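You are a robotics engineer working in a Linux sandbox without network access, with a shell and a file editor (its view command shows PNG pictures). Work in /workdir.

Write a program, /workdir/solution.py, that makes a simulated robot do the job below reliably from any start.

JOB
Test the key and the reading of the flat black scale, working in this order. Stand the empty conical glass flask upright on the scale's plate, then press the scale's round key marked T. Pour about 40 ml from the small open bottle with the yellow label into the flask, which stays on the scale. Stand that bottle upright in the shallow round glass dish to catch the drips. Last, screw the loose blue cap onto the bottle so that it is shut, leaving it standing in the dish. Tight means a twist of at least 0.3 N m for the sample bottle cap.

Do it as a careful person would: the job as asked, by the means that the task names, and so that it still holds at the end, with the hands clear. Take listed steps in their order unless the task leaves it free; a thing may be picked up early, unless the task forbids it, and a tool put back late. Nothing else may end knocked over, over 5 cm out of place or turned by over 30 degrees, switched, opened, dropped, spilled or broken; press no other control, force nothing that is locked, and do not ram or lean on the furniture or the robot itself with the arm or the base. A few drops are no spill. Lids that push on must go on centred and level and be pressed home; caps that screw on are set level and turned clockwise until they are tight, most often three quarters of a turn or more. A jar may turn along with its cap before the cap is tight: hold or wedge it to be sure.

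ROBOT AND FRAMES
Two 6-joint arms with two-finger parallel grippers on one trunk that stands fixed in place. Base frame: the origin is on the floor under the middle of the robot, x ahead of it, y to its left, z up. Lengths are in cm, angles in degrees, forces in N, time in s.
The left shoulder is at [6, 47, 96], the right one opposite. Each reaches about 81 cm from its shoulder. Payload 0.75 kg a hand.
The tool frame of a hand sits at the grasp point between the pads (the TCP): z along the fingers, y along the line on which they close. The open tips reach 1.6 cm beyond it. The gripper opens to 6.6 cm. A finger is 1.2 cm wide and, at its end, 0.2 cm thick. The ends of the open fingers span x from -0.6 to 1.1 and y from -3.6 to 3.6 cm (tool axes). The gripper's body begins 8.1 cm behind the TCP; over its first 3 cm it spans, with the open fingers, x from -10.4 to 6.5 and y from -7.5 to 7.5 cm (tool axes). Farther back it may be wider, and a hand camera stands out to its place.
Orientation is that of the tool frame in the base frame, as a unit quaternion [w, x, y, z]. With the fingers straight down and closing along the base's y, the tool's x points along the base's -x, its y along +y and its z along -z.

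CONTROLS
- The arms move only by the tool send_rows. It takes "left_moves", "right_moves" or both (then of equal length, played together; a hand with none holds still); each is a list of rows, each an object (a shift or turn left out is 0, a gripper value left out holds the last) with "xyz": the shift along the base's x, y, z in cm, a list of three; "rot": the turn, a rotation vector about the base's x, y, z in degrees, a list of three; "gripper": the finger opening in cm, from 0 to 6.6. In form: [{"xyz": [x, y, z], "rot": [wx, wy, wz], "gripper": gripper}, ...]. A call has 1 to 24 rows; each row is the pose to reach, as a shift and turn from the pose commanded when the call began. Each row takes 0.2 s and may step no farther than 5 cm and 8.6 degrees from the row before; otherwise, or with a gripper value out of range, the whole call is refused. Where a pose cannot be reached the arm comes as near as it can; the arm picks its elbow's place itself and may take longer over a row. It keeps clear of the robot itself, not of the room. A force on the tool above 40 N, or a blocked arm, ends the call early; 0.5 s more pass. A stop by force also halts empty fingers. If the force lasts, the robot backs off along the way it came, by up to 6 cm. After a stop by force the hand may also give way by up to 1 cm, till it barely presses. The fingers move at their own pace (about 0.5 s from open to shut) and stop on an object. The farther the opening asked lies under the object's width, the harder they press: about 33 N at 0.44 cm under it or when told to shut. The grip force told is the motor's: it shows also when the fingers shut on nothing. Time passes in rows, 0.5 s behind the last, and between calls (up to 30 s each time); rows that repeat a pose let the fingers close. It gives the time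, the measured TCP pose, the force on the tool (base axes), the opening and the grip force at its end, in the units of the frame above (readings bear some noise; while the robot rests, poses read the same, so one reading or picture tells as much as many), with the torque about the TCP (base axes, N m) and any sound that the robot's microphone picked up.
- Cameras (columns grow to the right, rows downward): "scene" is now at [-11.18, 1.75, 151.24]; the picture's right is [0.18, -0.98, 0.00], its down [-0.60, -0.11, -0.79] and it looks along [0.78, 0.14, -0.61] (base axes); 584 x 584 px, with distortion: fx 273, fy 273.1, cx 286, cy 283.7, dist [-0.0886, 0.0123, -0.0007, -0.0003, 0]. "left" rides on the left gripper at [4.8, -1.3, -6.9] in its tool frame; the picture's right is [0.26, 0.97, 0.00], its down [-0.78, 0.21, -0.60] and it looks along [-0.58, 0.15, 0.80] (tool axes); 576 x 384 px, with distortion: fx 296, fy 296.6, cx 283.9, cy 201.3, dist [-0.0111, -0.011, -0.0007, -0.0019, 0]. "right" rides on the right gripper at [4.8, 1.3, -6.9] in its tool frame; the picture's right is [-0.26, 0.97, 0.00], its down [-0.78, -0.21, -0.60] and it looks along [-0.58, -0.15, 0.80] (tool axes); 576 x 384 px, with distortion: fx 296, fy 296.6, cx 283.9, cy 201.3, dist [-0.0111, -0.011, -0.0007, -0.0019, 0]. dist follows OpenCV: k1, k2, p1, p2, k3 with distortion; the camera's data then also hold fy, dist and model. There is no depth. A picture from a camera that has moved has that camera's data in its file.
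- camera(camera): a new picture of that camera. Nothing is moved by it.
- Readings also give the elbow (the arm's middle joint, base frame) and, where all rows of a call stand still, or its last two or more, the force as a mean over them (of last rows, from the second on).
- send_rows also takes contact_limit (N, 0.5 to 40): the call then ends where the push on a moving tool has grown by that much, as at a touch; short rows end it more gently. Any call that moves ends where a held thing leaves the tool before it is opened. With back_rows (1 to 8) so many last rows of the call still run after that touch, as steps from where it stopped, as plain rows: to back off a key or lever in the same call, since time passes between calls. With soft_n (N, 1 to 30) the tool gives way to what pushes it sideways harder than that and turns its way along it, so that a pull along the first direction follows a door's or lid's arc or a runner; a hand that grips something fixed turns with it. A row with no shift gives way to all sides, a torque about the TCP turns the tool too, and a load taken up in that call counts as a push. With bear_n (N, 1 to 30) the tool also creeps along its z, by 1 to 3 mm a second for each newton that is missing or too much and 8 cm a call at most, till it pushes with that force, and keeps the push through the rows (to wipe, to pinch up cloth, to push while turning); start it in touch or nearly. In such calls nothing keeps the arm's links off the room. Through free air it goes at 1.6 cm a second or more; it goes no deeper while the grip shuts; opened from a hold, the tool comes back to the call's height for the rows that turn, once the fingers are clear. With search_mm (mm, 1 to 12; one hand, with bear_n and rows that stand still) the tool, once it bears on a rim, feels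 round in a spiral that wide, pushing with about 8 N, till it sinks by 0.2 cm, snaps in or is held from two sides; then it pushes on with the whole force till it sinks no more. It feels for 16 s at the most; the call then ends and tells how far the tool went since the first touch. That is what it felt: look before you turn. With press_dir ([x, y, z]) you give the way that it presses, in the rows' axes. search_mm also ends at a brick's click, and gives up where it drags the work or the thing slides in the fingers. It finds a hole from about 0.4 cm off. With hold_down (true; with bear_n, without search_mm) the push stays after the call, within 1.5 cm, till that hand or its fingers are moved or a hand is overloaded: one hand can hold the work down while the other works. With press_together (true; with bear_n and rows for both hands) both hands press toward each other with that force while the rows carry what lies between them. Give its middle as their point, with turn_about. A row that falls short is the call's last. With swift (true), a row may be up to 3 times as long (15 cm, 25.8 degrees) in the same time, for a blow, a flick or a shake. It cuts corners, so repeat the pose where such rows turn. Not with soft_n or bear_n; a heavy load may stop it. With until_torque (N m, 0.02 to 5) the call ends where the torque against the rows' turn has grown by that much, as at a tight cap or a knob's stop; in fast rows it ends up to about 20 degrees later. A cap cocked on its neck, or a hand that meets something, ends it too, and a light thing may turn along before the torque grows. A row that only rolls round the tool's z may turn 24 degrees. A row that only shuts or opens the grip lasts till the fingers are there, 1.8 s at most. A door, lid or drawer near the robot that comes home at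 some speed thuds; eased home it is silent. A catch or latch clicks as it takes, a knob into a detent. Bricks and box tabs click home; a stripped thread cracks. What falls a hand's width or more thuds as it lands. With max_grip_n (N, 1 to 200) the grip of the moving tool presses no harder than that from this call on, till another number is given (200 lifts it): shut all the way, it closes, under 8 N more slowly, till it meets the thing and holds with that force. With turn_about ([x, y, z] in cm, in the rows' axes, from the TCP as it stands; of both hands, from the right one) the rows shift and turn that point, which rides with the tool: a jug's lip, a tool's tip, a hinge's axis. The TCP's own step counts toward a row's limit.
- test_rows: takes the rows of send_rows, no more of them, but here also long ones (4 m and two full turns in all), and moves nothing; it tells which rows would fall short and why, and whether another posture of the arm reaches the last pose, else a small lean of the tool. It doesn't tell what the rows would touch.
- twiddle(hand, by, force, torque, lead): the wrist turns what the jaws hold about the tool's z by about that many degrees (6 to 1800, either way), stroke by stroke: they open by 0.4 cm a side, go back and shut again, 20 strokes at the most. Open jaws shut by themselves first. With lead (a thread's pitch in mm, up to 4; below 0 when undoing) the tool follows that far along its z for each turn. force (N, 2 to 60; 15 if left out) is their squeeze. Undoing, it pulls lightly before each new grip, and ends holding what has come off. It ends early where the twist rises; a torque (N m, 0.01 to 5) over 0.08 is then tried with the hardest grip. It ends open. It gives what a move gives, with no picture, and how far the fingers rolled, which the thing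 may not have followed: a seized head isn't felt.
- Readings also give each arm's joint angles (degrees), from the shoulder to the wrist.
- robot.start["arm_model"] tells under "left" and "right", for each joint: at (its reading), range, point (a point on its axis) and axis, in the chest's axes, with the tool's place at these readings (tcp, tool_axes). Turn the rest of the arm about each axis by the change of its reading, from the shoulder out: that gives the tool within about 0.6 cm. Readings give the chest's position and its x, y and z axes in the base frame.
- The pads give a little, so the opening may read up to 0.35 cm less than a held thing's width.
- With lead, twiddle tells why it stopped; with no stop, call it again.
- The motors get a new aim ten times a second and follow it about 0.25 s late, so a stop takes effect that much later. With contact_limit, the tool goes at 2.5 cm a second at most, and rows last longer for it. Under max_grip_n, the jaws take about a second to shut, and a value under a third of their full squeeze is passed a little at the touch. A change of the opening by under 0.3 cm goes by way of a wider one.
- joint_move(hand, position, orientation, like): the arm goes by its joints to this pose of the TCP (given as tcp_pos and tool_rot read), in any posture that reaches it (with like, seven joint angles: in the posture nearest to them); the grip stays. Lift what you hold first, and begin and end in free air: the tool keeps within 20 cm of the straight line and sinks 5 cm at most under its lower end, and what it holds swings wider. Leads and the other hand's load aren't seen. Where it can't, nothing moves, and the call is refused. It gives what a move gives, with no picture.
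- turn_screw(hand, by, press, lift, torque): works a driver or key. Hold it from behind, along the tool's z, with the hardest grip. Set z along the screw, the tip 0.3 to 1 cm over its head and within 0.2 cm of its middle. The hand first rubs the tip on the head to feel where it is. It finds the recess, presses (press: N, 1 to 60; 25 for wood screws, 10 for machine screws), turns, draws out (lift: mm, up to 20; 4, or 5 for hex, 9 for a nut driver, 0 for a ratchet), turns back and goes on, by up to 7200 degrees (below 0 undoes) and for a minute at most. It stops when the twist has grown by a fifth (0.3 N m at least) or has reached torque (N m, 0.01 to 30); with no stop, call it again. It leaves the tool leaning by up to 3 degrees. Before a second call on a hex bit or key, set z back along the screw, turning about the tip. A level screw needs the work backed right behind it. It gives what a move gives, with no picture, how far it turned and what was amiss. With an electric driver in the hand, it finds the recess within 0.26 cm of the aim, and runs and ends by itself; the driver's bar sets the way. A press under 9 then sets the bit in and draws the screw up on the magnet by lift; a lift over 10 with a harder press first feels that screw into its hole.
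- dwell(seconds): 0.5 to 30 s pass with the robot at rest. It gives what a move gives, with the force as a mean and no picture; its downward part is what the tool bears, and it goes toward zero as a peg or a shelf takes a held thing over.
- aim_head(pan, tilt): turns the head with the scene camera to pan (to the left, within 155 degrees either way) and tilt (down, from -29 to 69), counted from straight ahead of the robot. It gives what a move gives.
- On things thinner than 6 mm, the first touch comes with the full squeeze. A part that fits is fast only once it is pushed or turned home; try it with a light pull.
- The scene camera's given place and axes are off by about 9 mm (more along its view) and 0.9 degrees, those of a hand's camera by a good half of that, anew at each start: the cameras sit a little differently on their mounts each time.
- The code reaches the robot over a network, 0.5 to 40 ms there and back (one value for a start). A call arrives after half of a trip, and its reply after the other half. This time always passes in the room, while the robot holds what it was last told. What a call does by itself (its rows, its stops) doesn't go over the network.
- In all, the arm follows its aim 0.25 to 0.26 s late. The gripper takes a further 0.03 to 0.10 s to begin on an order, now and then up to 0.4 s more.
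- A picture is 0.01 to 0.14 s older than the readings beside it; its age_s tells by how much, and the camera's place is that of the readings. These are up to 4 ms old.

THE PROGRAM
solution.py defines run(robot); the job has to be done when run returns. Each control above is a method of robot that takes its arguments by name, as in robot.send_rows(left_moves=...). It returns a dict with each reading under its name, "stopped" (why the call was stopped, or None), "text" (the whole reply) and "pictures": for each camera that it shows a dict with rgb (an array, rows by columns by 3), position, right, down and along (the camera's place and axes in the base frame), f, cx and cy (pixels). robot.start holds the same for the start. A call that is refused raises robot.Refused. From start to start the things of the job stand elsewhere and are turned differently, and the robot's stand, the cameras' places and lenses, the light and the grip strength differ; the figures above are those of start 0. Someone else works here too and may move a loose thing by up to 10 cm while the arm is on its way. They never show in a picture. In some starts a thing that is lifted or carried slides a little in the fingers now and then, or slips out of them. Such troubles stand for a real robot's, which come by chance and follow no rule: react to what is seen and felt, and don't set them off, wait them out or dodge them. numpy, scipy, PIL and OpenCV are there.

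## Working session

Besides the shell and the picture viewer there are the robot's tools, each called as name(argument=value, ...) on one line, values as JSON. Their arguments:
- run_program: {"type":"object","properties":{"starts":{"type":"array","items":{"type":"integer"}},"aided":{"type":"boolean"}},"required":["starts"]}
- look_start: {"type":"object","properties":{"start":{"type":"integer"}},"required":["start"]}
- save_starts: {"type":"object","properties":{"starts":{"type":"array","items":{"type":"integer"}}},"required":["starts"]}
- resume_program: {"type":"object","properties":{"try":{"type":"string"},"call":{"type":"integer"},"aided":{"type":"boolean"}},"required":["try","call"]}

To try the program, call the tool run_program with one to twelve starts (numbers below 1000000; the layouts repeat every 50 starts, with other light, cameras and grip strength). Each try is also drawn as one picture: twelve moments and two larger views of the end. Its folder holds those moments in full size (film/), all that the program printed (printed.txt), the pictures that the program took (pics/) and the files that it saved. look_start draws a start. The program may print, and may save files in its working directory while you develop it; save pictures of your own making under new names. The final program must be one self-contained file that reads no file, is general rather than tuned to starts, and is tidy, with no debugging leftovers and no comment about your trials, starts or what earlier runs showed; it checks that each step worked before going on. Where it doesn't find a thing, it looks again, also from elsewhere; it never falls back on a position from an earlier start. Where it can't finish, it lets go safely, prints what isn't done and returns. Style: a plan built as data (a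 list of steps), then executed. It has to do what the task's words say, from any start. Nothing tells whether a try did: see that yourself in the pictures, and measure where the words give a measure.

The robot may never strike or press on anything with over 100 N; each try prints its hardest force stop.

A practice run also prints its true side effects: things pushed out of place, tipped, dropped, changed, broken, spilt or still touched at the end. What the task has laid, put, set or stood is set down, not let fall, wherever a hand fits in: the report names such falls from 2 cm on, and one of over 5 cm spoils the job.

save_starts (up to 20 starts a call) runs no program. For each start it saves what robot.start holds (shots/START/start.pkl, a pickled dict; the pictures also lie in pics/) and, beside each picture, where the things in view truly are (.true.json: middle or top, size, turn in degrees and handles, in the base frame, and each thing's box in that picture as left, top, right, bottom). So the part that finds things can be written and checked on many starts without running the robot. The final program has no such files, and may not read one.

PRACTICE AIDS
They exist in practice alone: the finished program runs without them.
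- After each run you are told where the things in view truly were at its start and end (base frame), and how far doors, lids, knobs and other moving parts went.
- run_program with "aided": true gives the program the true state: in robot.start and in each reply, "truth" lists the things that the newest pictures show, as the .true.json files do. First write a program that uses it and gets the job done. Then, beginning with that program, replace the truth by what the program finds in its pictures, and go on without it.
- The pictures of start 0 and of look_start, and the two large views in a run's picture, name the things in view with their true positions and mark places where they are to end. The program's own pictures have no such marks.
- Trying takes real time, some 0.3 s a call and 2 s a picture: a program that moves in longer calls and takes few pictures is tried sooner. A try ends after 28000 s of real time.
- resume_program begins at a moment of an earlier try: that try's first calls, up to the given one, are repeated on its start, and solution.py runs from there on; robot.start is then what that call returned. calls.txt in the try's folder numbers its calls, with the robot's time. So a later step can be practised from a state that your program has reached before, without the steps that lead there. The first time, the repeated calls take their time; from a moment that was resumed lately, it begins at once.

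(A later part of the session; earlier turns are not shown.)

run_program(starts=[34,12,66,80,68,79,65,86,70,51,76,89], aided=true)

```text
start 34: the program ran to its end; ended at 579 s after 352 calls; force stops 0; side effects: none; picture: runs/037_start34/film.png
truly, at the start (base frame, cm): conical flask middle [39.9, 26.8, 97.2], turned 15.0 degrees; bench scale pan top [50.8, 0.0, 91.8], turned -90.0 degrees; bench scale tare button middle [40.4, -5.5, 91.9], slid to -0.0 (shut 0.0, open 0.2); sample bottle middle [42.7, -16.0, 94.7], turned -153.0 degrees; glass dish middle [43.2, -31.6, 90.7], turned -134.0 degrees; hood light switch middle [50.9, 45.0, 130.0], turned to 14.0 degrees (shut -14.0, open 14.0); fan switch middle [50.9, 45.0, 137.0], turned to 14.0 degrees (shut -14.0, open 14.0); memory module middle [68.8, -45.9, 93.3], turned -116.0 degrees; memory module middle [67.9, -42.8, 91.9], turned -116.0 degrees
truly, at the end (base frame, cm): conical flask middle [51.4, -0.6, 99.0], turned -1.0 degrees; bench scale pan top [50.8, 0.0, 91.8], turned -90.0 degrees; bench scale tare button middle [40.4, -5.5, 91.9], slid to -0.0 (shut 0.0, open 0.2); sample bottle middle [44.2, -32.6, 95.1], turned -173.0 degrees; glass dish middle [44.2, -32.0, 90.7], turned -132.0 degrees; sample bottle cap middle [44.2, -32.6, 99.0], turned -120.0 degrees; hood light switch middle [50.9, 45.0, 130.0], turned to 14.0 degrees (shut -14.0, open 14.0); fan switch middle [50.9, 45.0, 137.0], turned to 14.0 degrees (shut -14.0, open 14.0); waste bottle cap middle [71.5, 21.5, 106.4], turned -90.0 degrees; memory module middle [67.9, -42.8, 91.9], turned -116.0 degrees; bench scale middle [49.0, 0.0, 90.9], turned -90.0 degrees; memory module middle [68.5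, -44.0, 91.9], turned -116.0 degrees; memory module middle [68.8, -45.9, 93.3], turned -116.0 degrees; waste bottle middle [71.5, 21.5, 98.6], turned -90.0 degrees; memory module middle [66.2, -14.5, 90.5], turned -85.0 degrees; wash bottle middle [72.6, 32.5, 100.5], turned -30.0 degrees
truly, parts that move: bench scale tare button slides from 0 (shut) to 2 (open) mm: -0 at the start, -0 to 0.8 on the way, -0 at the end; hood light switch turns from -14 (shut) to 14 (open) degrees: 14 at the start, 14 to 14 on the way, 14 at the end; fan switch turns from -14 (shut) to 14 (open) degrees: 14 at the start, 14 to 14 on the way, 14 at the end; stirrer speed dial turns from 0 (shut) to 270 (open) degrees: 0 at the start, 0 to 0 on the way, 0 at the end
The scale shows 44 g.
The cap is tight after 355 degrees; the wrist reads 0.64 N m.
The flask stands on the scale, which shows 44 g.
The job is done.

start 12: the program ran to its end; ended at 579 s after 340 calls; force stops 0; side effects: none; picture: runs/037_start12/film.png
truly, at the start (base frame, cm): conical flask middle [52.8, 19.2, 97.2], turned 51.0 degrees; bench scale pan top [60.8, 0.0, 91.8], turned -90.0 degrees; bench scale tare button middle [50.4, -5.5, 91.9], slid to -0.0 (shut 0.0, open 0.2); sample bottle middle [62.7, -29.6, 94.7], turned 51.0 degrees; glass dish middle [46.8, -27.6, 90.7], turned -65.0 degrees; hood light switch middle [60.9, 45.0, 130.0], turned to 14.0 degrees (shut -14.0, open 14.0); fan switch middle [60.9, 45.0, 137.0], turned to 14.0 degrees (shut -14.0, open 14.0)
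truly, at the end (base frame, cm): conical flask middle [58.3, -3.0, 99.0], turned 36.0 degrees; bench scale pan top [60.8, 0.0, 91.8], turned -90.0 degrees; bench scale tare button middle [50.4, -5.5, 91.9], slid to -0.0 (shut 0.0, open 0.2); sample bottle middle [47.8, -27.8, 95.1], turned 29.0 degrees; glass dish middle [47.6, -27.3, 90.7], turned -72.0 degrees; sample bottle cap middle [47.8, -27.8, 98.9], turned -121.0 degrees; hood light switch middle [60.9, 45.0, 130.0], turned to 14.0 degrees (shut -14.0, open 14.0); fan switch middle [60.9, 45.0, 137.0], turned to 14.0 degrees (shut -14.0, open 14.0); waste bottle cap middle [81.5, 21.5, 106.4], turned -90.0 degrees; memory module middle [77.9, -42.8, 91.9], turned -116.0 degrees; bench scale middle [59.0, 0.0, 90.9], turned -90.0 degrees; memory module middle [78.5, -44.0, 91.9], turned -116.0 degrees; waste bottle middle [81.5, 21.5, 98.6], turned -90.0 degrees; memory module middle [78.8, -45.9, 93.3], turned -116.0 degrees; memory module middle [76.2, -14.5, 90.5], turned -85.0 degrees; wash bottle middle [82.6, 32.5, 100.5], turned -30.0 degrees
truly, parts that move: bench scale tare button slides from 0 (shut) to 2 (open) mm: -0 at the start, -0 to 1.9 on the way, -0 at the end; hood light switch turns from -14 (shut) to 14 (open) degrees: 14 at the start, 14 to 14 on the way, 14 at the end; fan switch turns from -14 (shut) to 14 (open) degrees: 14 at the start, 14 to 14 on the way, 14 at the end; right waste cupboard door turns from 0 (shut) to 108 (open) degrees: 0 at the start, 0 to 0 on the way, 0 at the end
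The scale shows 41 g.
The cap is tight after 370 degrees; the wrist reads 0.58 N m.
The flask stands on the scale, which shows 41 g.
The job is done.

start 66: the program ran to its end; ended at 635 s after 369 calls; force stops 0; side effects: none; picture: runs/037_start66/film.png
truly, at the start (base frame, cm): conical flask middle [57.5, 25.0, 97.2], turned -73.0 degrees; bench scale pan top [55.8, -5.0, 91.8], turned -90.0 degrees; bench scale tare button middle [45.4, -10.5, 91.9], slid to -0.0 (shut 0.0, open 0.2); sample bottle middle [55.7, -33.4, 94.7], turned 84.0 degrees; glass dish middle [46.6, -28.4, 90.7], turned -83.0 degrees; hood light switch middle [55.9, 40.0, 130.0], turned to 14.0 degrees (shut -14.0, open 14.0); fan switch middle [55.9, 40.0, 137.0], turned to 14.0 degrees (shut -14.0, open 14.0); sample bottle cap middle [37.5, -10.0, 91.2], turned -90.0 degrees
truly, at the end (base frame, cm): conical flask middle [55.6, -4.9, 99.0], turned -100.0 degrees; bench scale pan top [55.8, -5.0, 91.8], turned -90.0 degrees; bench scale tare button middle [45.4, -10.5, 91.9], slid to -0.0 (shut 0.0, open 0.2); sample bottle middle [47.1, -28.6, 95.1], turned 62.0 degrees; glass dish middle [46.9, -28.0, 90.7], turned -81.0 degrees; sample bottle cap middle [47.1, -28.6, 98.9], turned -106.0 degrees; hood light switch middle [55.9, 40.0, 130.0], turned to 14.0 degrees (shut -14.0, open 14.0); fan switch middle [55.9, 40.0, 137.0], turned to 14.0 degrees (shut -14.0, open 14.0); waste bottle cap middle [76.5, 16.5, 106.4], turned -90.0 degrees; memory module middle [72.9, -47.8, 91.9], turned -116.0 degrees; bench scale middle [54.0, -5.0, 90.9], turned -90.0 degrees; memory module middle [73.5, -49.0, 91.9], turned -116.0 degrees; memory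 module middle [73.8, -50.9, 93.3], turned -116.0 degrees; waste bottle middle [76.5, 16.5, 98.6], turned -90.0 degrees; memory module middle [71.2, -19.5, 90.5], turned -85.0 degrees; wash bottle middle [77.6, 27.5, 100.5], turned -30.0 degrees
truly, parts that move: bench scale tare button slides from 0 (shut) to 2 (open) mm: -0 at the start, -0 to 2 on the way, -0 at the end; hood light switch turns from -14 (shut) to 14 (open) degrees: 14 at the start, 14 to 14 on the way, 14 at the end; fan switch turns from -14 (shut) to 14 (open) degrees: 14 at the start, 14 to 14 on the way, 14 at the end; stirrer speed dial turns from 0 (shut) to 270 (open) degrees: 0 at the start, 0 to 0 on the way, 0 at the end; right waste cupboard door turns from 0 (shut) to 108 (open) degrees: 0 at the start, 0 to 0 on the way, 0 at the end
The scale shows 39 g.
Could not screw the cap tight: the right hand has no room or no reach there.
The cap is tight after 353 degrees; the wrist reads 0.55 N m.
The flask stands on the scale, which shows 39 g.
The job is done.

start 80: the program ran to its end; ended at 581 s after 346 calls; force stops 0; side effects: none; picture: runs/037_start80/film.png
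truly, at the start (base frame, cm): conical flask middle [44.3, 25.6, 97.2], turned 114.0 degrees; bench scale pan top [45.8, -5.0, 91.8], turned -90.0 degrees; bench scale tare button middle [35.4, -10.5, 91.9], slid to -0.0 (shut 0.0, open 0.2); sample bottle middle [48.2, -18.2, 94.7], turned 100.0 degrees; glass dish middle [36.1, -27.2, 90.7], turned -168.0 degrees; hood light switch middle [45.9, 40.0, 130.0], turned to 14.0 degrees (shut -14.0, open 14.0); fan switch middle [45.9, 40.0, 137.0], turned to 14.0 degrees (shut -14.0, open 14.0); memory module middle [62.9, -47.8, 91.9], turned -116.0 degrees; memory module middle [63.8, -50.9, 93.3], turned -116.0 degrees; memory module middle [63.5, -49.0, 91.9], turned -116.0 degrees; memory module middle [64.9, -51.3, 92.0], turned -116.0 degrees; white vent plug middle [70.0, -50.0, 101.4], turned -90.0 degrees; slotted board rack middle [64.4, -49.7, 91.5], turned -116.0 degrees; white vent plug middle [70.8, -55.2, 103.4], turned -90.0 degrees; memory module middle [66.9, -49.7, 91.9], turned -116.0 degrees; sample bottle cap middle [27.5, -10.0, 91.2], turned -90.0 degrees
truly, at the end (base frame, cm): conical flask middle [45.6, -4.9, 99.0], turned 87.0 degrees; bench scale pan top [45.8, -5.0, 91.8], turned -90.0 degrees; bench scale tare button middle [35.4, -10.5, 91.9], slid to -0.0 (shut 0.0, open 0.2); sample bottle middle [36.6, -27.4, 95.1], turned 67.0 degrees; glass dish middle [36.2, -27.5, 90.7], turned -168.0 degrees; sample bottle cap middle [36.6, -27.4, 98.9], turned -76.0 degrees; hood light switch middle [45.9, 40.0, 130.0], turned to 14.0 degrees (shut -14.0, open 14.0); fan switch middle [45.9, 40.0, 137.0], turned to 14.0 degrees (shut -14.0, open 14.0); waste bottle cap middle [66.5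, 16.5, 106.4], turned -90.0 degrees; memory module middle [62.9, -47.8, 91.9], turned -116.0 degrees; bench scale middle [44.0, -5.0, 90.9], turned -90.0 degrees; memory module middle [63.5, -49.0, 91.9], turned -116.0 degrees; memory module middle [63.8, -50.9, 93.3], turned -116.0 degrees; waste bottle middle [66.5, 16.5, 98.6], turned -90.0 degrees; memory module middle [61.2, -19.5, 90.5], turned -85.0 degrees; wash bottle middle [67.6, 27.5, 100.5], turned -30.0 degrees
truly, parts that move: bench scale tare button slides from 0 (shut) to 2 (open) mm: -0 at the start, -0 to 1.8 on the way, -0 at the end; hood light switch turns from -14 (shut) to 14 (open) degrees: 14 at the start, 14 to 14 on the way, 14 at the end; fan switch turns from -14 (shut) to 14 (open) degrees: 14 at the start, 14 to 14 on the way, 14 at the end; stirrer switch turns from -14 (shut) to 14 (open) degrees: -14 at the start, -14 to -14 on the way, -14 at the end; stirrer speed dial turns from 0 (shut) to 270 (open) degrees: 0 at the start, 0 to 0 on the way, 0 at the end
The scale shows 39 g.
The cap is tight after 353 degrees; the wrist reads 0.58 N m.
The flask stands on the scale, which shows 39 g.
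The job is done.

start 68: the program ran to its end; ended at 392 s after 267 calls; force stops 0; side effects: sample bottle tipped; spilled 64 ml or g; something was spilt; picture: runs/037_start68/film.png
truly, at the start (base frame, cm): conical flask middle [41.6, 22.5, 97.2], turned 154.0 degrees; bench scale pan top [45.8, 5.0, 91.8], turned -90.0 degrees; bench scale tare button middle [35.4, -0.5, 91.9], slid to -0.0 (shut 0.0, open 0.2); sample bottle middle [50.6, -17.9, 94.7], turned -48.0 degrees; glass dish middle [28.3, -10.1, 90.7], turned -165.0 degrees; hood light switch middle [45.9, 50.0, 130.0], turned to 14.0 degrees (shut -14.0, open 14.0); fan switch middle [45.9, 50.0, 137.0], turned to 14.0 degrees (shut -14.0, open 14.0); memory module middle [63.8, -40.9, 93.3], turned -116.0 degrees; memory module middle [62.9, -37.8, 91.9], turned -116.0 degrees; memory module middle [63.5, -39.0, 91.9], turned -116.0 degrees; flow cell middle [66.8, -52.8, 94.3], turned -112.0 degrees; memory module middle [64.9, -41.3, 92.0], turned -116.0 degrees; white vent plug middle [70.8, -45.2, 103.4], turned -90.0 degrees; waste bottle cap middle [66.5, 26.5, 106.4], turned -90.0 degrees; white vent plug middle [70.0, -40.0, 101.4], turned -90.0 degrees; slotted board rack middle [64.4, -39.7, 91.5], turned -116.0 degrees
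truly, at the end (base frame, cm): conical flask middle [46.1, 5.0, 99.0], turned 145.0 degrees; bench scale pan top [45.8, 5.0, 91.8], turned -90.0 degrees; bench scale tare button middle [35.4, -0.5, 91.9], slid to -0.0 (shut 0.0, open 0.2); sample bottle middle [48.2, -11.3, 92.8], turned 16.0 degrees; glass dish middle [28.3, -10.1, 90.7], turned -165.0 degrees; hood light switch middle [45.9, 50.0, 130.0], turned to 14.0 degrees (shut -14.0, open 14.0); fan switch middle [45.9, 50.0, 137.0], turned to 14.0 degrees (shut -14.0, open 14.0); sample bottle cap middle [27.5, 0.0, 91.2], turned -90.0 degrees; waste bottle cap middle [66.5, 26.5, 106.4], turned -90.0 degrees; memory module middle [62.9, -37.8, 91.9], turned -116.0 degrees; bench scale middle [44.0, 5.0, 90.9], turned -90.0 degrees; memory module middle [63.5, -39.0, 91.9], turned -116.0 degrees; waste bottle middle [66.5, 26.5, 98.6], turned -90.0 degrees; memory module middle [63.8, -40.9, 93.3], turned -116.0 degrees; wash bottle middle [67.6, 37.5, 100.5], turned -30.0 degrees; memory module middle [61.2, -9.5, 90.5], turned -85.0 degrees
truly, parts that move: bench scale tare button slides from 0 (shut) to 2 (open) mm: -0 at the start, -0 to 1.1 on the way, -0 at the end; hood light switch turns from -14 (shut) to 14 (open) degrees: 14 at the start, 14 to 14 on the way, 14 at the end; fan switch turns from -14 (shut) to 14 (open) degrees: 14 at the start, 14 to 14 on the way, 14 at the end; stirrer speed dial turns from 0 (shut) to 270 (open) degrees: 0 at the start, 0 to 0 on the way, 0 at the end
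Could not pour about 40 ml into the flask: the right arm stopped in row 17 (right hand): the held thing left the tool; the commanded pose is now the measured one.
Could not pour about 40 ml into the flask: the bottle is not to be seen.
Could not pour about 40 ml into the flask: the bottle is not to be seen.
Could not pour about 40 ml into the flask: the bottle is not to be seen.
Could not pour about 40 ml into the flask: the bottle is not to be seen.
Could not pour about 40 ml into the flask: the bottle is no longer where it was seen.
Not done: pour about 40 ml into the flask; stand the bottle in the dish; set the cap on the bottle; bring the dish within reach of both hands; screw the cap tight; push the dish back to its place; look the work over; move the hands clear.

start 79: the program ran to its end; ended at 573 s after 343 calls; force stops 0; side effects: none; picture: runs/037_start79/film.png
truly, at the start (base frame, cm): conical flask middle [46.8, 23.9, 97.2], turned 24.0 degrees; bench scale pan top [50.8, 5.0, 91.8], turned -90.0 degrees; bench scale tare button middle [40.4, -0.5, 91.9], slid to -0.0 (shut 0.0, open 0.2); sample bottle middle [44.2, -10.5, 94.7], turned -51.0 degrees; glass dish middle [38.5, -26.8, 90.7], turned -21.0 degrees; hood light switch middle [50.9, 50.0, 130.0], turned to 14.0 degrees (shut -14.0, open 14.0); fan switch middle [50.9, 50.0, 137.0], turned to 14.0 degrees (shut -14.0, open 14.0)
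truly, at the end (base frame, cm): conical flask middle [50.5, 4.7, 99.0], turned 10.0 degrees; bench scale pan top [50.8, 5.0, 91.8], turned -90.0 degrees; bench scale tare button middle [40.4, -0.5, 91.9], slid to -0.0 (shut 0.0, open 0.2); sample bottle middle [39.1, -26.9, 95.1], turned -61.0 degrees; glass dish middle [39.4, -26.4, 90.7], turned -23.0 degrees; sample bottle cap middle [39.1, -26.9, 99.0], turned -88.0 degrees; hood light switch middle [50.9, 50.0, 130.0], turned to 14.0 degrees (shut -14.0, open 14.0); fan switch middle [50.9, 50.0, 137.0], turned to 14.0 degrees (shut -14.0, open 14.0); waste bottle cap middle [71.5, 26.5, 106.4], turned -90.0 degrees; memory module middle [67.9, -37.8, 91.9], turned -116.0 degrees; bench scale middle [49.0, 5.0, 90.9], turned -90.0 degrees; waste bottle middle [71.5, 26.5, 98.6], turned -90.0 degrees; memory module middle [68.5, -39.0, 91.9], turned -116.0 degrees; memory module middle [68.8, -40.9, 93.3], turned -116.0 degrees; wash bottle middle [72.6, 37.5, 100.5], turned -30.0 degrees; memory module middle [66.2, -9.5, 90.5], turned -85.0 degrees
truly, parts that move: bench scale tare button slides from 0 (shut) to 2 (open) mm: -0 at the start, -0 to 1.7 on the way, -0 at the end; hood light switch turns from -14 (shut) to 14 (open) degrees: 14 at the start, 14 to 14 on the way, 14 at the end; fan switch turns from -14 (shut) to 14 (open) degrees: 14 at the start, 14 to 14 on the way, 14 at the end; stirrer speed dial turns from 0 (shut) to 270 (open) degrees: 0 at the start, 0 to 0 on the way, 0 at the end; stirrer switch turns from -14 (shut) to 14 (open) degrees: -14 at the start, -14 to -14 on the way, -14 at the end
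The scale shows 38 g.
The cap is tight after 354 degrees; the wrist reads 0.55 N m.
The flask stands on the scale, which shows 38 g.
The job is done.

start 65: the program ran to its end; ended at 580 s after 349 calls; force stops 0; side effects: none; picture: runs/037_start65/film.png
truly, at the start (base frame, cm): conical flask middle [51.0, 27.2, 97.2], turned 55.0 degrees; bench scale pan top [60.8, 0.0, 91.8], turned -90.0 degrees; bench scale tare button middle [50.4, -5.5, 91.9], slid to -0.0 (shut 0.0, open 0.2); sample bottle middle [56.9, -28.7, 94.7], turned 173.0 degrees; glass dish middle [47.7, -22.7, 90.7], turned -111.0 degrees; hood light switch middle [60.9, 45.0, 130.0], turned to 14.0 degrees (shut -14.0, open 14.0); fan switch middle [60.9, 45.0, 137.0], turned to 14.0 degrees (shut -14.0, open 14.0)
truly, at the end (base frame, cm): conical flask middle [58.0, -2.3, 99.0], turned 39.0 degrees; bench scale pan top [60.8, 0.0, 91.8], turned -90.0 degrees; bench scale tare button middle [50.4, -5.5, 91.9], slid to -0.0 (shut 0.0, open 0.2); sample bottle middle [47.9, -23.4, 95.1], turned 151.0 degrees; glass dish middle [47.6, -22.9, 90.7], turned -110.0 degrees; sample bottle cap middle [47.9, -23.4, 98.9], turned -98.0 degrees; hood light switch middle [60.9, 45.0, 130.0], turned to 14.0 degrees (shut -14.0, open 14.0); fan switch middle [60.9, 45.0, 137.0], turned to 14.0 degrees (shut -14.0, open 14.0); waste bottle cap middle [81.5, 21.5, 106.4], turned -90.0 degrees; memory module middle [77.9, -42.8, 91.9], turned -116.0 degrees; bench scale middle [59.0, 0.0, 90.9], turned -90.0 degrees; memory module middle [78.5, -44.0, 91.9], turned -116.0 degrees; memory module middle [78.8, -45.9, 93.3], turned -116.0 degrees; waste bottle middle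 [81.5, 21.5, 98.6], turned -90.0 degrees; memory module middle [76.2, -14.5, 90.5], turned -85.0 degrees; wash bottle middle [82.6, 32.5, 100.5], turned -30.0 degrees
truly, parts that move: bench scale tare button slides from 0 (shut) to 2 (open) mm: -0 at the start, -0 to 2 on the way, -0 at the end; hood light switch turns from -14 (shut) to 14 (open) degrees: 14 at the start, 14 to 14 on the way, 14 at the end; fan switch turns from -14 (shut) to 14 (open) degrees: 14 at the start, 14 to 14 on the way, 14 at the end; stirrer speed dial turns from 0 (shut) to 270 (open) degrees: 0 at the start, 0 to 0 on the way, 0 at the end; right waste cupboard door turns from 0 (shut) to 108 (open) degrees: 0 at the start, 0 to 0 on the way, 0 at the end
The scale shows 38 g.
The cap is tight after 350 degrees; the wrist reads 0.56 N m.
The flask stands on the scale, which shows 38 g.
The job is done.

start 86: the program ran to its end; ended at 593 s after 353 calls; force stops 0; side effects: none; picture: runs/037_start86/film.png
truly, at the start (base frame, cm): conical flask middle [55.2, 21.5, 97.2], turned -111.0 degrees; bench scale pan top [55.8, 5.0, 91.8], turned -90.0 degrees; sample bottle middle [60.8, -17.0, 94.7], turned -8.0 degrees; glass dish middle [45.5, -15.1, 90.7], turned 159.0 degrees; hood light switch middle [55.9, 50.0, 130.0], turned to 14.0 degrees (shut -14.0, open 14.0); fan switch middle [55.9, 50.0, 137.0], turned to 14.0 degrees (shut -14.0, open 14.0)
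truly, at the end (base frame, cm): conical flask middle [53.5, 2.2, 99.0], turned -127.0 degrees; bench scale pan top [55.8, 5.0, 91.8], turned -90.0 degrees; bench scale tare button middle [45.4, -0.5, 91.9], slid to -0.0 (shut 0.0, open 0.2); sample bottle middle [45.6, -15.6, 95.1], turned -31.0 degrees; glass dish middle [45.3, -15.7, 90.7], turned 160.0 degrees; sample bottle cap middle [45.6, -15.6, 98.9], turned -98.0 degrees; hood light switch middle [55.9, 50.0, 130.0], turned to 14.0 degrees (shut -14.0, open 14.0); fan switch middle [55.9, 50.0, 137.0], turned to 14.0 degrees (shut -14.0, open 14.0); waste bottle cap middle [76.5, 26.5, 106.4], turned -90.0 degrees; memory module middle [72.9, -37.8, 91.9], turned -116.0 degrees; bench scale middle [54.0, 5.0, 90.9], turned -90.0 degrees; memory module middle [73.5, -39.0, 91.9], turned -116.0 degrees; waste bottle middle [76.5, 26.5, 98.6], turned -90.0 degrees; memory module middle [73.8, -40.9, 93.3], turned -116.0 degrees; wash bottle middle [77.6, 37.5, 100.5], turned -30.0 degrees; memory module middle [71.2, -9.5, 90.5], turned -85.0 degrees
truly, parts that move: hood light switch turns from -14 (shut) to 14 (open) degrees: 14 at the start, 14 to 14 on the way, 14 at the end; fan switch turns from -14 (shut) to 14 (open) degrees: 14 at the start, 14 to 14 on the way, 14 at the end; bench scale tare button slides from 0 (shut) to 2 (open) mm: -0 at the start, -0 to 1.8 on the way, -0 at the end; stirrer speed dial turns from 0 (shut) to 270 (open) degrees: 0 at the start, 0 to 0 on the way, 0 at the end; stirrer switch turns from -14 (shut) to 14 (open) degrees: -14 at the start, -14 to -14 on the way, -14 at the end; right waste cupboard door turns from 0 (shut) to 108 (open) degrees: 0 at the start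, 0 to 0 on the way, 0 at the end
The scale shows 40 g.
Could not screw the cap tight: the fingers did not close on the capped bottle.
The cap is tight after 354 degrees; the wrist reads 0.58 N m.
The flask stands on the scale, which shows 40 g.
The job is done.

start 70: the program ran to its end; ended at 522 s after 309 calls; force stops 0; side effects: none; picture: runs/037_start70/film.png
truly, at the start (base frame, cm): conical flask middle [57.2, 32.4, 97.2], turned 32.0 degrees; bench scale pan top [55.8, 5.0, 91.8], turned -90.0 degrees; sample bottle middle [59.8, -21.3, 94.7], turned 17.0 degrees; glass dish middle [43.4, -14.5, 90.7], turned 135.0 degrees; hood light switch middle [55.9, 50.0, 130.0], turned to 14.0 degrees (shut -14.0, open 14.0); fan switch middle [55.9, 50.0, 137.0], turned to 14.0 degrees (shut -14.0, open 14.0)
truly, at the end (base frame, cm): conical flask middle [53.4, 2.4, 99.0], turned 5.0 degrees; bench scale pan top [55.8, 5.0, 91.8], turned -90.0 degrees; bench scale tare button middle [45.4, -0.5, 91.9], slid to -0.0 (shut 0.0, open 0.2); sample bottle middle [43.4, -14.3, 95.1], turned 35.0 degrees; glass dish middle [43.4, -14.5, 90.7], turned 136.0 degrees; sample bottle cap middle [43.4, -14.3, 98.9], turned -98.0 degrees; hood light switch middle [55.9, 50.0, 130.0], turned to 14.0 degrees (shut -14.0, open 14.0); fan switch middle [55.9, 50.0, 137.0], turned to 14.0 degrees (shut -14.0, open 14.0); waste bottle cap middle [76.5, 26.5, 106.4], turned -90.0 degrees; memory module middle [72.9, -37.8, 91.9], turned -116.0 degrees; bench scale middle [54.0, 5.0, 90.9], turned -90.0 degrees; memory module middle [73.5, -39.0, 91.9], turned -116.0 degrees; memory module middle [73.8, -40.9, 93.3], turned -116.0 degrees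; waste bottle middle [76.5, 26.5, 98.6], turned -90.0 degrees; memory module middle [71.2, -9.5, 90.5], turned -85.0 degrees; wash bottle middle [77.6, 37.5, 100.5], turned -30.0 degrees
truly, parts that move: hood light switch turns from -14 (shut) to 14 (open) degrees: 14 at the start, 14 to 14 on the way, 14 at the end; fan switch turns from -14 (shut) to 14 (open) degrees: 14 at the start, 14 to 14 on the way, 14 at the end; bench scale tare button slides from 0 (shut) to 2 (open) mm: -0 at the start, -0 to 1.9 on the way, -0 at the end; stirrer switch turns from -14 (shut) to 14 (open) degrees: -14 at the start, -14 to -14 on the way, -14 at the end; stirrer speed dial turns from 0 (shut) to 270 (open) degrees: 0 at the start, 0 to 0 on the way, 0 at the end; right waste cupboard door turns from 0 (shut) to 108 (open) degrees: 0 at the start, 0 to 0 on the way, 0 at the end
The scale shows 38 g.
The cap is tight after 353 degrees; the wrist reads 0.63 N m.
The flask stands on the scale, which shows 38 g.
The job is done.

start 51: the program ran to its end; ended at 566 s after 336 calls; force stops 0; side effects: none; picture: runs/037_start51/film.png
truly, at the start (base frame, cm): conical flask middle [38.6, 15.3, 97.2], turned 138.0 degrees; bench scale pan top [50.8, -10.0, 91.8], turned -90.0 degrees; bench scale tare button middle [40.4, -15.5, 91.9], slid to -0.0 (shut 0.0, open 0.2); sample bottle middle [51.8, -33.6, 94.7], turned -120.0 degrees; glass dish middle [35.6, -26.6, 90.7], turned -119.0 degrees; hood light switch middle [50.9, 35.0, 130.0], turned to 14.0 degrees (shut -14.0, open 14.0); fan switch middle [50.9, 35.0, 137.0], turned to 14.0 degrees (shut -14.0, open 14.0); sample bottle cap middle [32.5, -15.0, 91.2], turned -90.0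 degrees
truly, at the end (base frame, cm): conical flask middle [51.3, -10.1, 99.0], turned 133.0 degrees; bench scale pan top [50.8, -10.0, 91.8], turned -90.0 degrees; bench scale tare button middle [40.4, -15.5, 91.9], slid to -0.0 (shut 0.0, open 0.2); sample bottle middle [36.8, -26.9, 95.1], turned -102.0 degrees; glass dish middle [36.3, -26.7, 90.7], turned -120.0 degrees; sample bottle cap middle [36.8, -26.9, 98.9], turned -114.0 degrees; hood light switch middle [50.9, 35.0, 130.0], turned to 14.0 degrees (shut -14.0, open 14.0); fan switch middle [50.9, 35.0, 137.0], turned to 14.0 degrees (shut -14.0, open 14.0); waste bottle cap middle [71.5, 11.5, 106.4], turned -90.0 degrees; memory module middle [67.9, -52.8, 91.9], turned -116.0 degrees; bench scale middle [49.0, -10.0, 90.9], turned -90.0 degrees; memory module middle [68.5, -54.0, 91.9], turned -116.0 degrees; waste bottle middle [71.5, 11.5, 98.6], turned -90.0 degrees; memory module middle [68.8, -55.9, 93.3], turned -116.0 degrees; wash bottle middle [72.6, 22.5, 100.5], turned -30.0 degrees; memory module middle [66.2, -24.5, 90.5], turned -85.0 degrees
truly, parts that move: bench scale tare button slides from 0 (shut) to 2 (open) mm: -0 at the start, -0 to 1.5 on the way, -0 at the end; hood light switch turns from -14 (shut) to 14 (open) degrees: 14 at the start, 14 to 14 on the way, 14 at the end; fan switch turns from -14 (shut) to 14 (open) degrees: 14 at the start, 14 to 14 on the way, 14 at the end; stirrer speed dial turns from 0 (shut) to 270 (open) degrees: 0 at the start, 0 to 0 on the way, 0 at the end; right waste cupboard door turns from 0 (shut) to 108 (open) degrees: 0 at the start, 0 to 0 on the way, 0 at the end
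The scale shows 39 g.
The cap is tight after 371 degrees; the wrist reads 0.58 N m.
The flask stands on the scale, which shows 39 g.
The job is done.

start 76: the program ran to its end; ended at 579 s after 355 calls; force stops 0; side effects: none; picture: runs/037_start76/film.png
truly, at the start (base frame, cm): conical flask middle [45.4, 34.2, 97.2], turned 61.0 degrees; bench scale pan top [45.8, 10.0, 91.8], turned -90.0 degrees; bench scale tare button middle [35.4, 4.5, 91.9], slid to -0.0 (shut 0.0, open 0.2); sample bottle middle [47.7, -14.2, 94.7], turned 43.0 degrees; glass dish middle [35.6, -5.1, 90.7], turned -169.0 degrees; hood light switch middle [45.9, 55.0, 130.0], turned to 14.0 degrees (shut -14.0, open 14.0); fan switch middle [45.9, 55.0, 137.0], turned to 14.0 degrees (shut -14.0, open 14.0); waste bottle cap middle [66.5, 31.5, 106.4], turned -90.0 degrees; memory module middle [63.8, -35.9, 93.3], turned -116.0 degrees; flow cell middle [66.8, -47.8, 94.3], turned -112.0 degrees; laptop memory module middle [58.6, -65.7, 90.5], turned 72.0 degrees; thin PTFE tubing middle [68.2, -52.7, 97.2]; memory module middle [60.1, -64.0, 90.2], turned -99.0 degrees; memory module middle [62.9, -32.8, 91.9], turned -116.0 degrees; white vent plug middle [70.8, -40.2, 103.4], turned -90.0 degrees; wash bottle middle [67.6, 42.5, 100.5], turned -30.0 degrees
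truly, at the end (base frame, cm): conical flask middle [45.3, 8.7, 99.0], turned 34.0 degrees; bench scale pan top [45.8, 10.0, 91.8], turned -90.0 degrees; bench scale tare button middle [35.4, 4.5, 91.9], slid to -0.0 (shut 0.0, open 0.2); sample bottle middle [36.0, -4.4, 95.1], turned 59.0 degrees; glass dish middle [35.9, -4.8, 90.7], turned -169.0 degrees; sample bottle cap middle [36.0, -4.4, 99.0], turned -67.0 degrees; hood light switch middle [45.9, 55.0, 130.0], turned to 14.0 degrees (shut -14.0, open 14.0); fan switch middle [45.9, 55.0, 137.0], turned to 14.0 degrees (shut -14.0, open 14.0); waste bottle cap middle [66.5, 31.5, 106.4], turned -90.0 degrees; memory module middle [62.9, -32.8, 91.9], turned -116.0 degrees; bench scale middle [44.0, 10.0, 90.9], turned -90.0 degrees; waste bottle middle [66.5, 31.5, 98.6], turned -90.0 degrees; memory module middle [63.5, -34.0, 91.9], turned -116.0 degrees; memory module middle [63.8, -35.9, 93.3], turned -116.0 degrees; wash bottle middle [67.6, 42.5, 100.5], turned -30.0 degrees; memory module middle [61.2, -4.5, 90.5], turned -85.0 degrees
truly, parts that move: bench scale tare button slides from 0 (shut) to 2 (open) mm: -0 at the start, -0 to 2 on the way, -0 at the end; hood light switch turns from -14 (shut) to 14 (open) degrees: 14 at the start, 14 to 14 on the way, 14 at the end; fan switch turns from -14 (shut) to 14 (open) degrees: 14 at the start, 14 to 14 on the way, 14 at the end; stirrer switch turns from -14 (shut) to 14 (open) degrees: -14 at the start, -14 to -14 on the way, -14 at the end; stirrer speed dial turns from 0 (shut) to 270 (open) degrees: 0 at the start, 0 to 0 on the way, 0 at the end
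The scale shows 39 g.
The cap is tight after 353 degrees; the wrist reads 0.58 N m.
The flask stands on the scale, which shows 39 g.
The job is done.

start 89: the program ran to its end; ended at 597 s after 363 calls; force stops 0; side effects: none; picture: runs/037_start89/film.png
truly, at the start (base frame, cm): conical flask middle [40.6, 29.0, 97.2], turned -47.0 degrees; bench scale pan top [50.8, 5.0, 91.8], turned -90.0 degrees; bench scale tare button middle [40.4, -0.5, 91.9], slid to -0.0 (shut 0.0, open 0.2); sample bottle middle [52.9, -9.4, 94.7], turned 128.0 degrees; glass dish middle [48.5, -23.2, 90.7], turned -151.0 degrees; hood light switch middle [50.9, 50.0, 130.0], turned to 14.0 degrees (shut -14.0, open 14.0); fan switch middle [50.9, 50.0, 137.0], turned to 14.0 degrees (shut -14.0, open 14.0)
truly, at the end (base frame, cm): conical flask middle [50.8, 4.7, 99.0], turned -63.0 degrees; bench scale pan top [50.8, 5.0, 91.8], turned -90.0 degrees; bench scale tare button middle [40.4, -0.5, 91.9], slid to -0.0 (shut 0.0, open 0.2); sample bottle middle [49.2, -23.4, 95.1], turned 117.0 degrees; glass dish middle [49.1, -22.8, 90.7], turned -148.0 degrees; sample bottle cap middle [49.2, -23.4, 99.0], turned -86.0 degrees; hood light switch middle [50.9, 50.0, 130.0], turned to 14.0 degrees (shut -14.0, open 14.0); fan switch middle [50.9, 50.0, 137.0], turned to 14.0 degrees (shut -14.0, open 14.0); waste bottle cap middle [71.5, 26.5, 106.4], turned -90.0 degrees; memory module middle [67.9, -37.8, 91.9], turned -116.0 degrees; bench scale middle [49.0, 5.0, 90.9], turned -90.0 degrees; memory module middle [68.5, -39.0, 91.9], turned -116.0 degrees; memory module middle [68.8, -40.9, 93.3], turned -116.0 degrees; waste bottle middle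 [71.5, 26.5, 98.6], turned -90.0 degrees; memory module middle [66.2, -9.5, 90.5], turned -85.0 degrees; wash bottle middle [72.6, 37.5, 100.5], turned -30.0 degrees
truly, parts that move: bench scale tare button slides from 0 (shut) to 2 (open) mm: -0 at the start, -0 to 2 on the way, -0 at the end; hood light switch turns from -14 (shut) to 14 (open) degrees: 14 at the start, 14 to 14 on the way, 14 at the end; fan switch turns from -14 (shut) to 14 (open) degrees: 14 at the start, 14 to 14 on the way, 14 at the end; stirrer speed dial turns from 0 (shut) to 270 (open) degrees: 0 at the start, 0 to 0 on the way, 0 at the end
The scale shows 40 g.
The cap is tight after 358 degrees; the wrist reads 0.59 N m.
The flask stands on the scale, which shows 40 g.
The job is done.
```

```bash
cd /workdir; wc -l src/*.py; ls runs | tail -30
```

```text
   18 src/a_head.py
  112 src/b_geom.py
  166 src/c_view.py
   36 src/c_view_display.py
  115 src/d_things.py
  323 src/e_arm.py
  240 src/f_skills.py
  326 src/g_steps.py
   50 src/h_plan.py
 1386 total
032_start38
032_start7
033_start0
033_start19
033_start33
033_start37
034_start12
034_start21
034_start27
034_start3
034_start33
034_start34
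034_start35
034_start37
034_start38
034_start7
035_start34
036_start34
037_start12
037_start34
037_start51
037_start65
037_start66
037_start68
037_start70
037_start76
037_start79
037_start80
037_start86
037_start89
```

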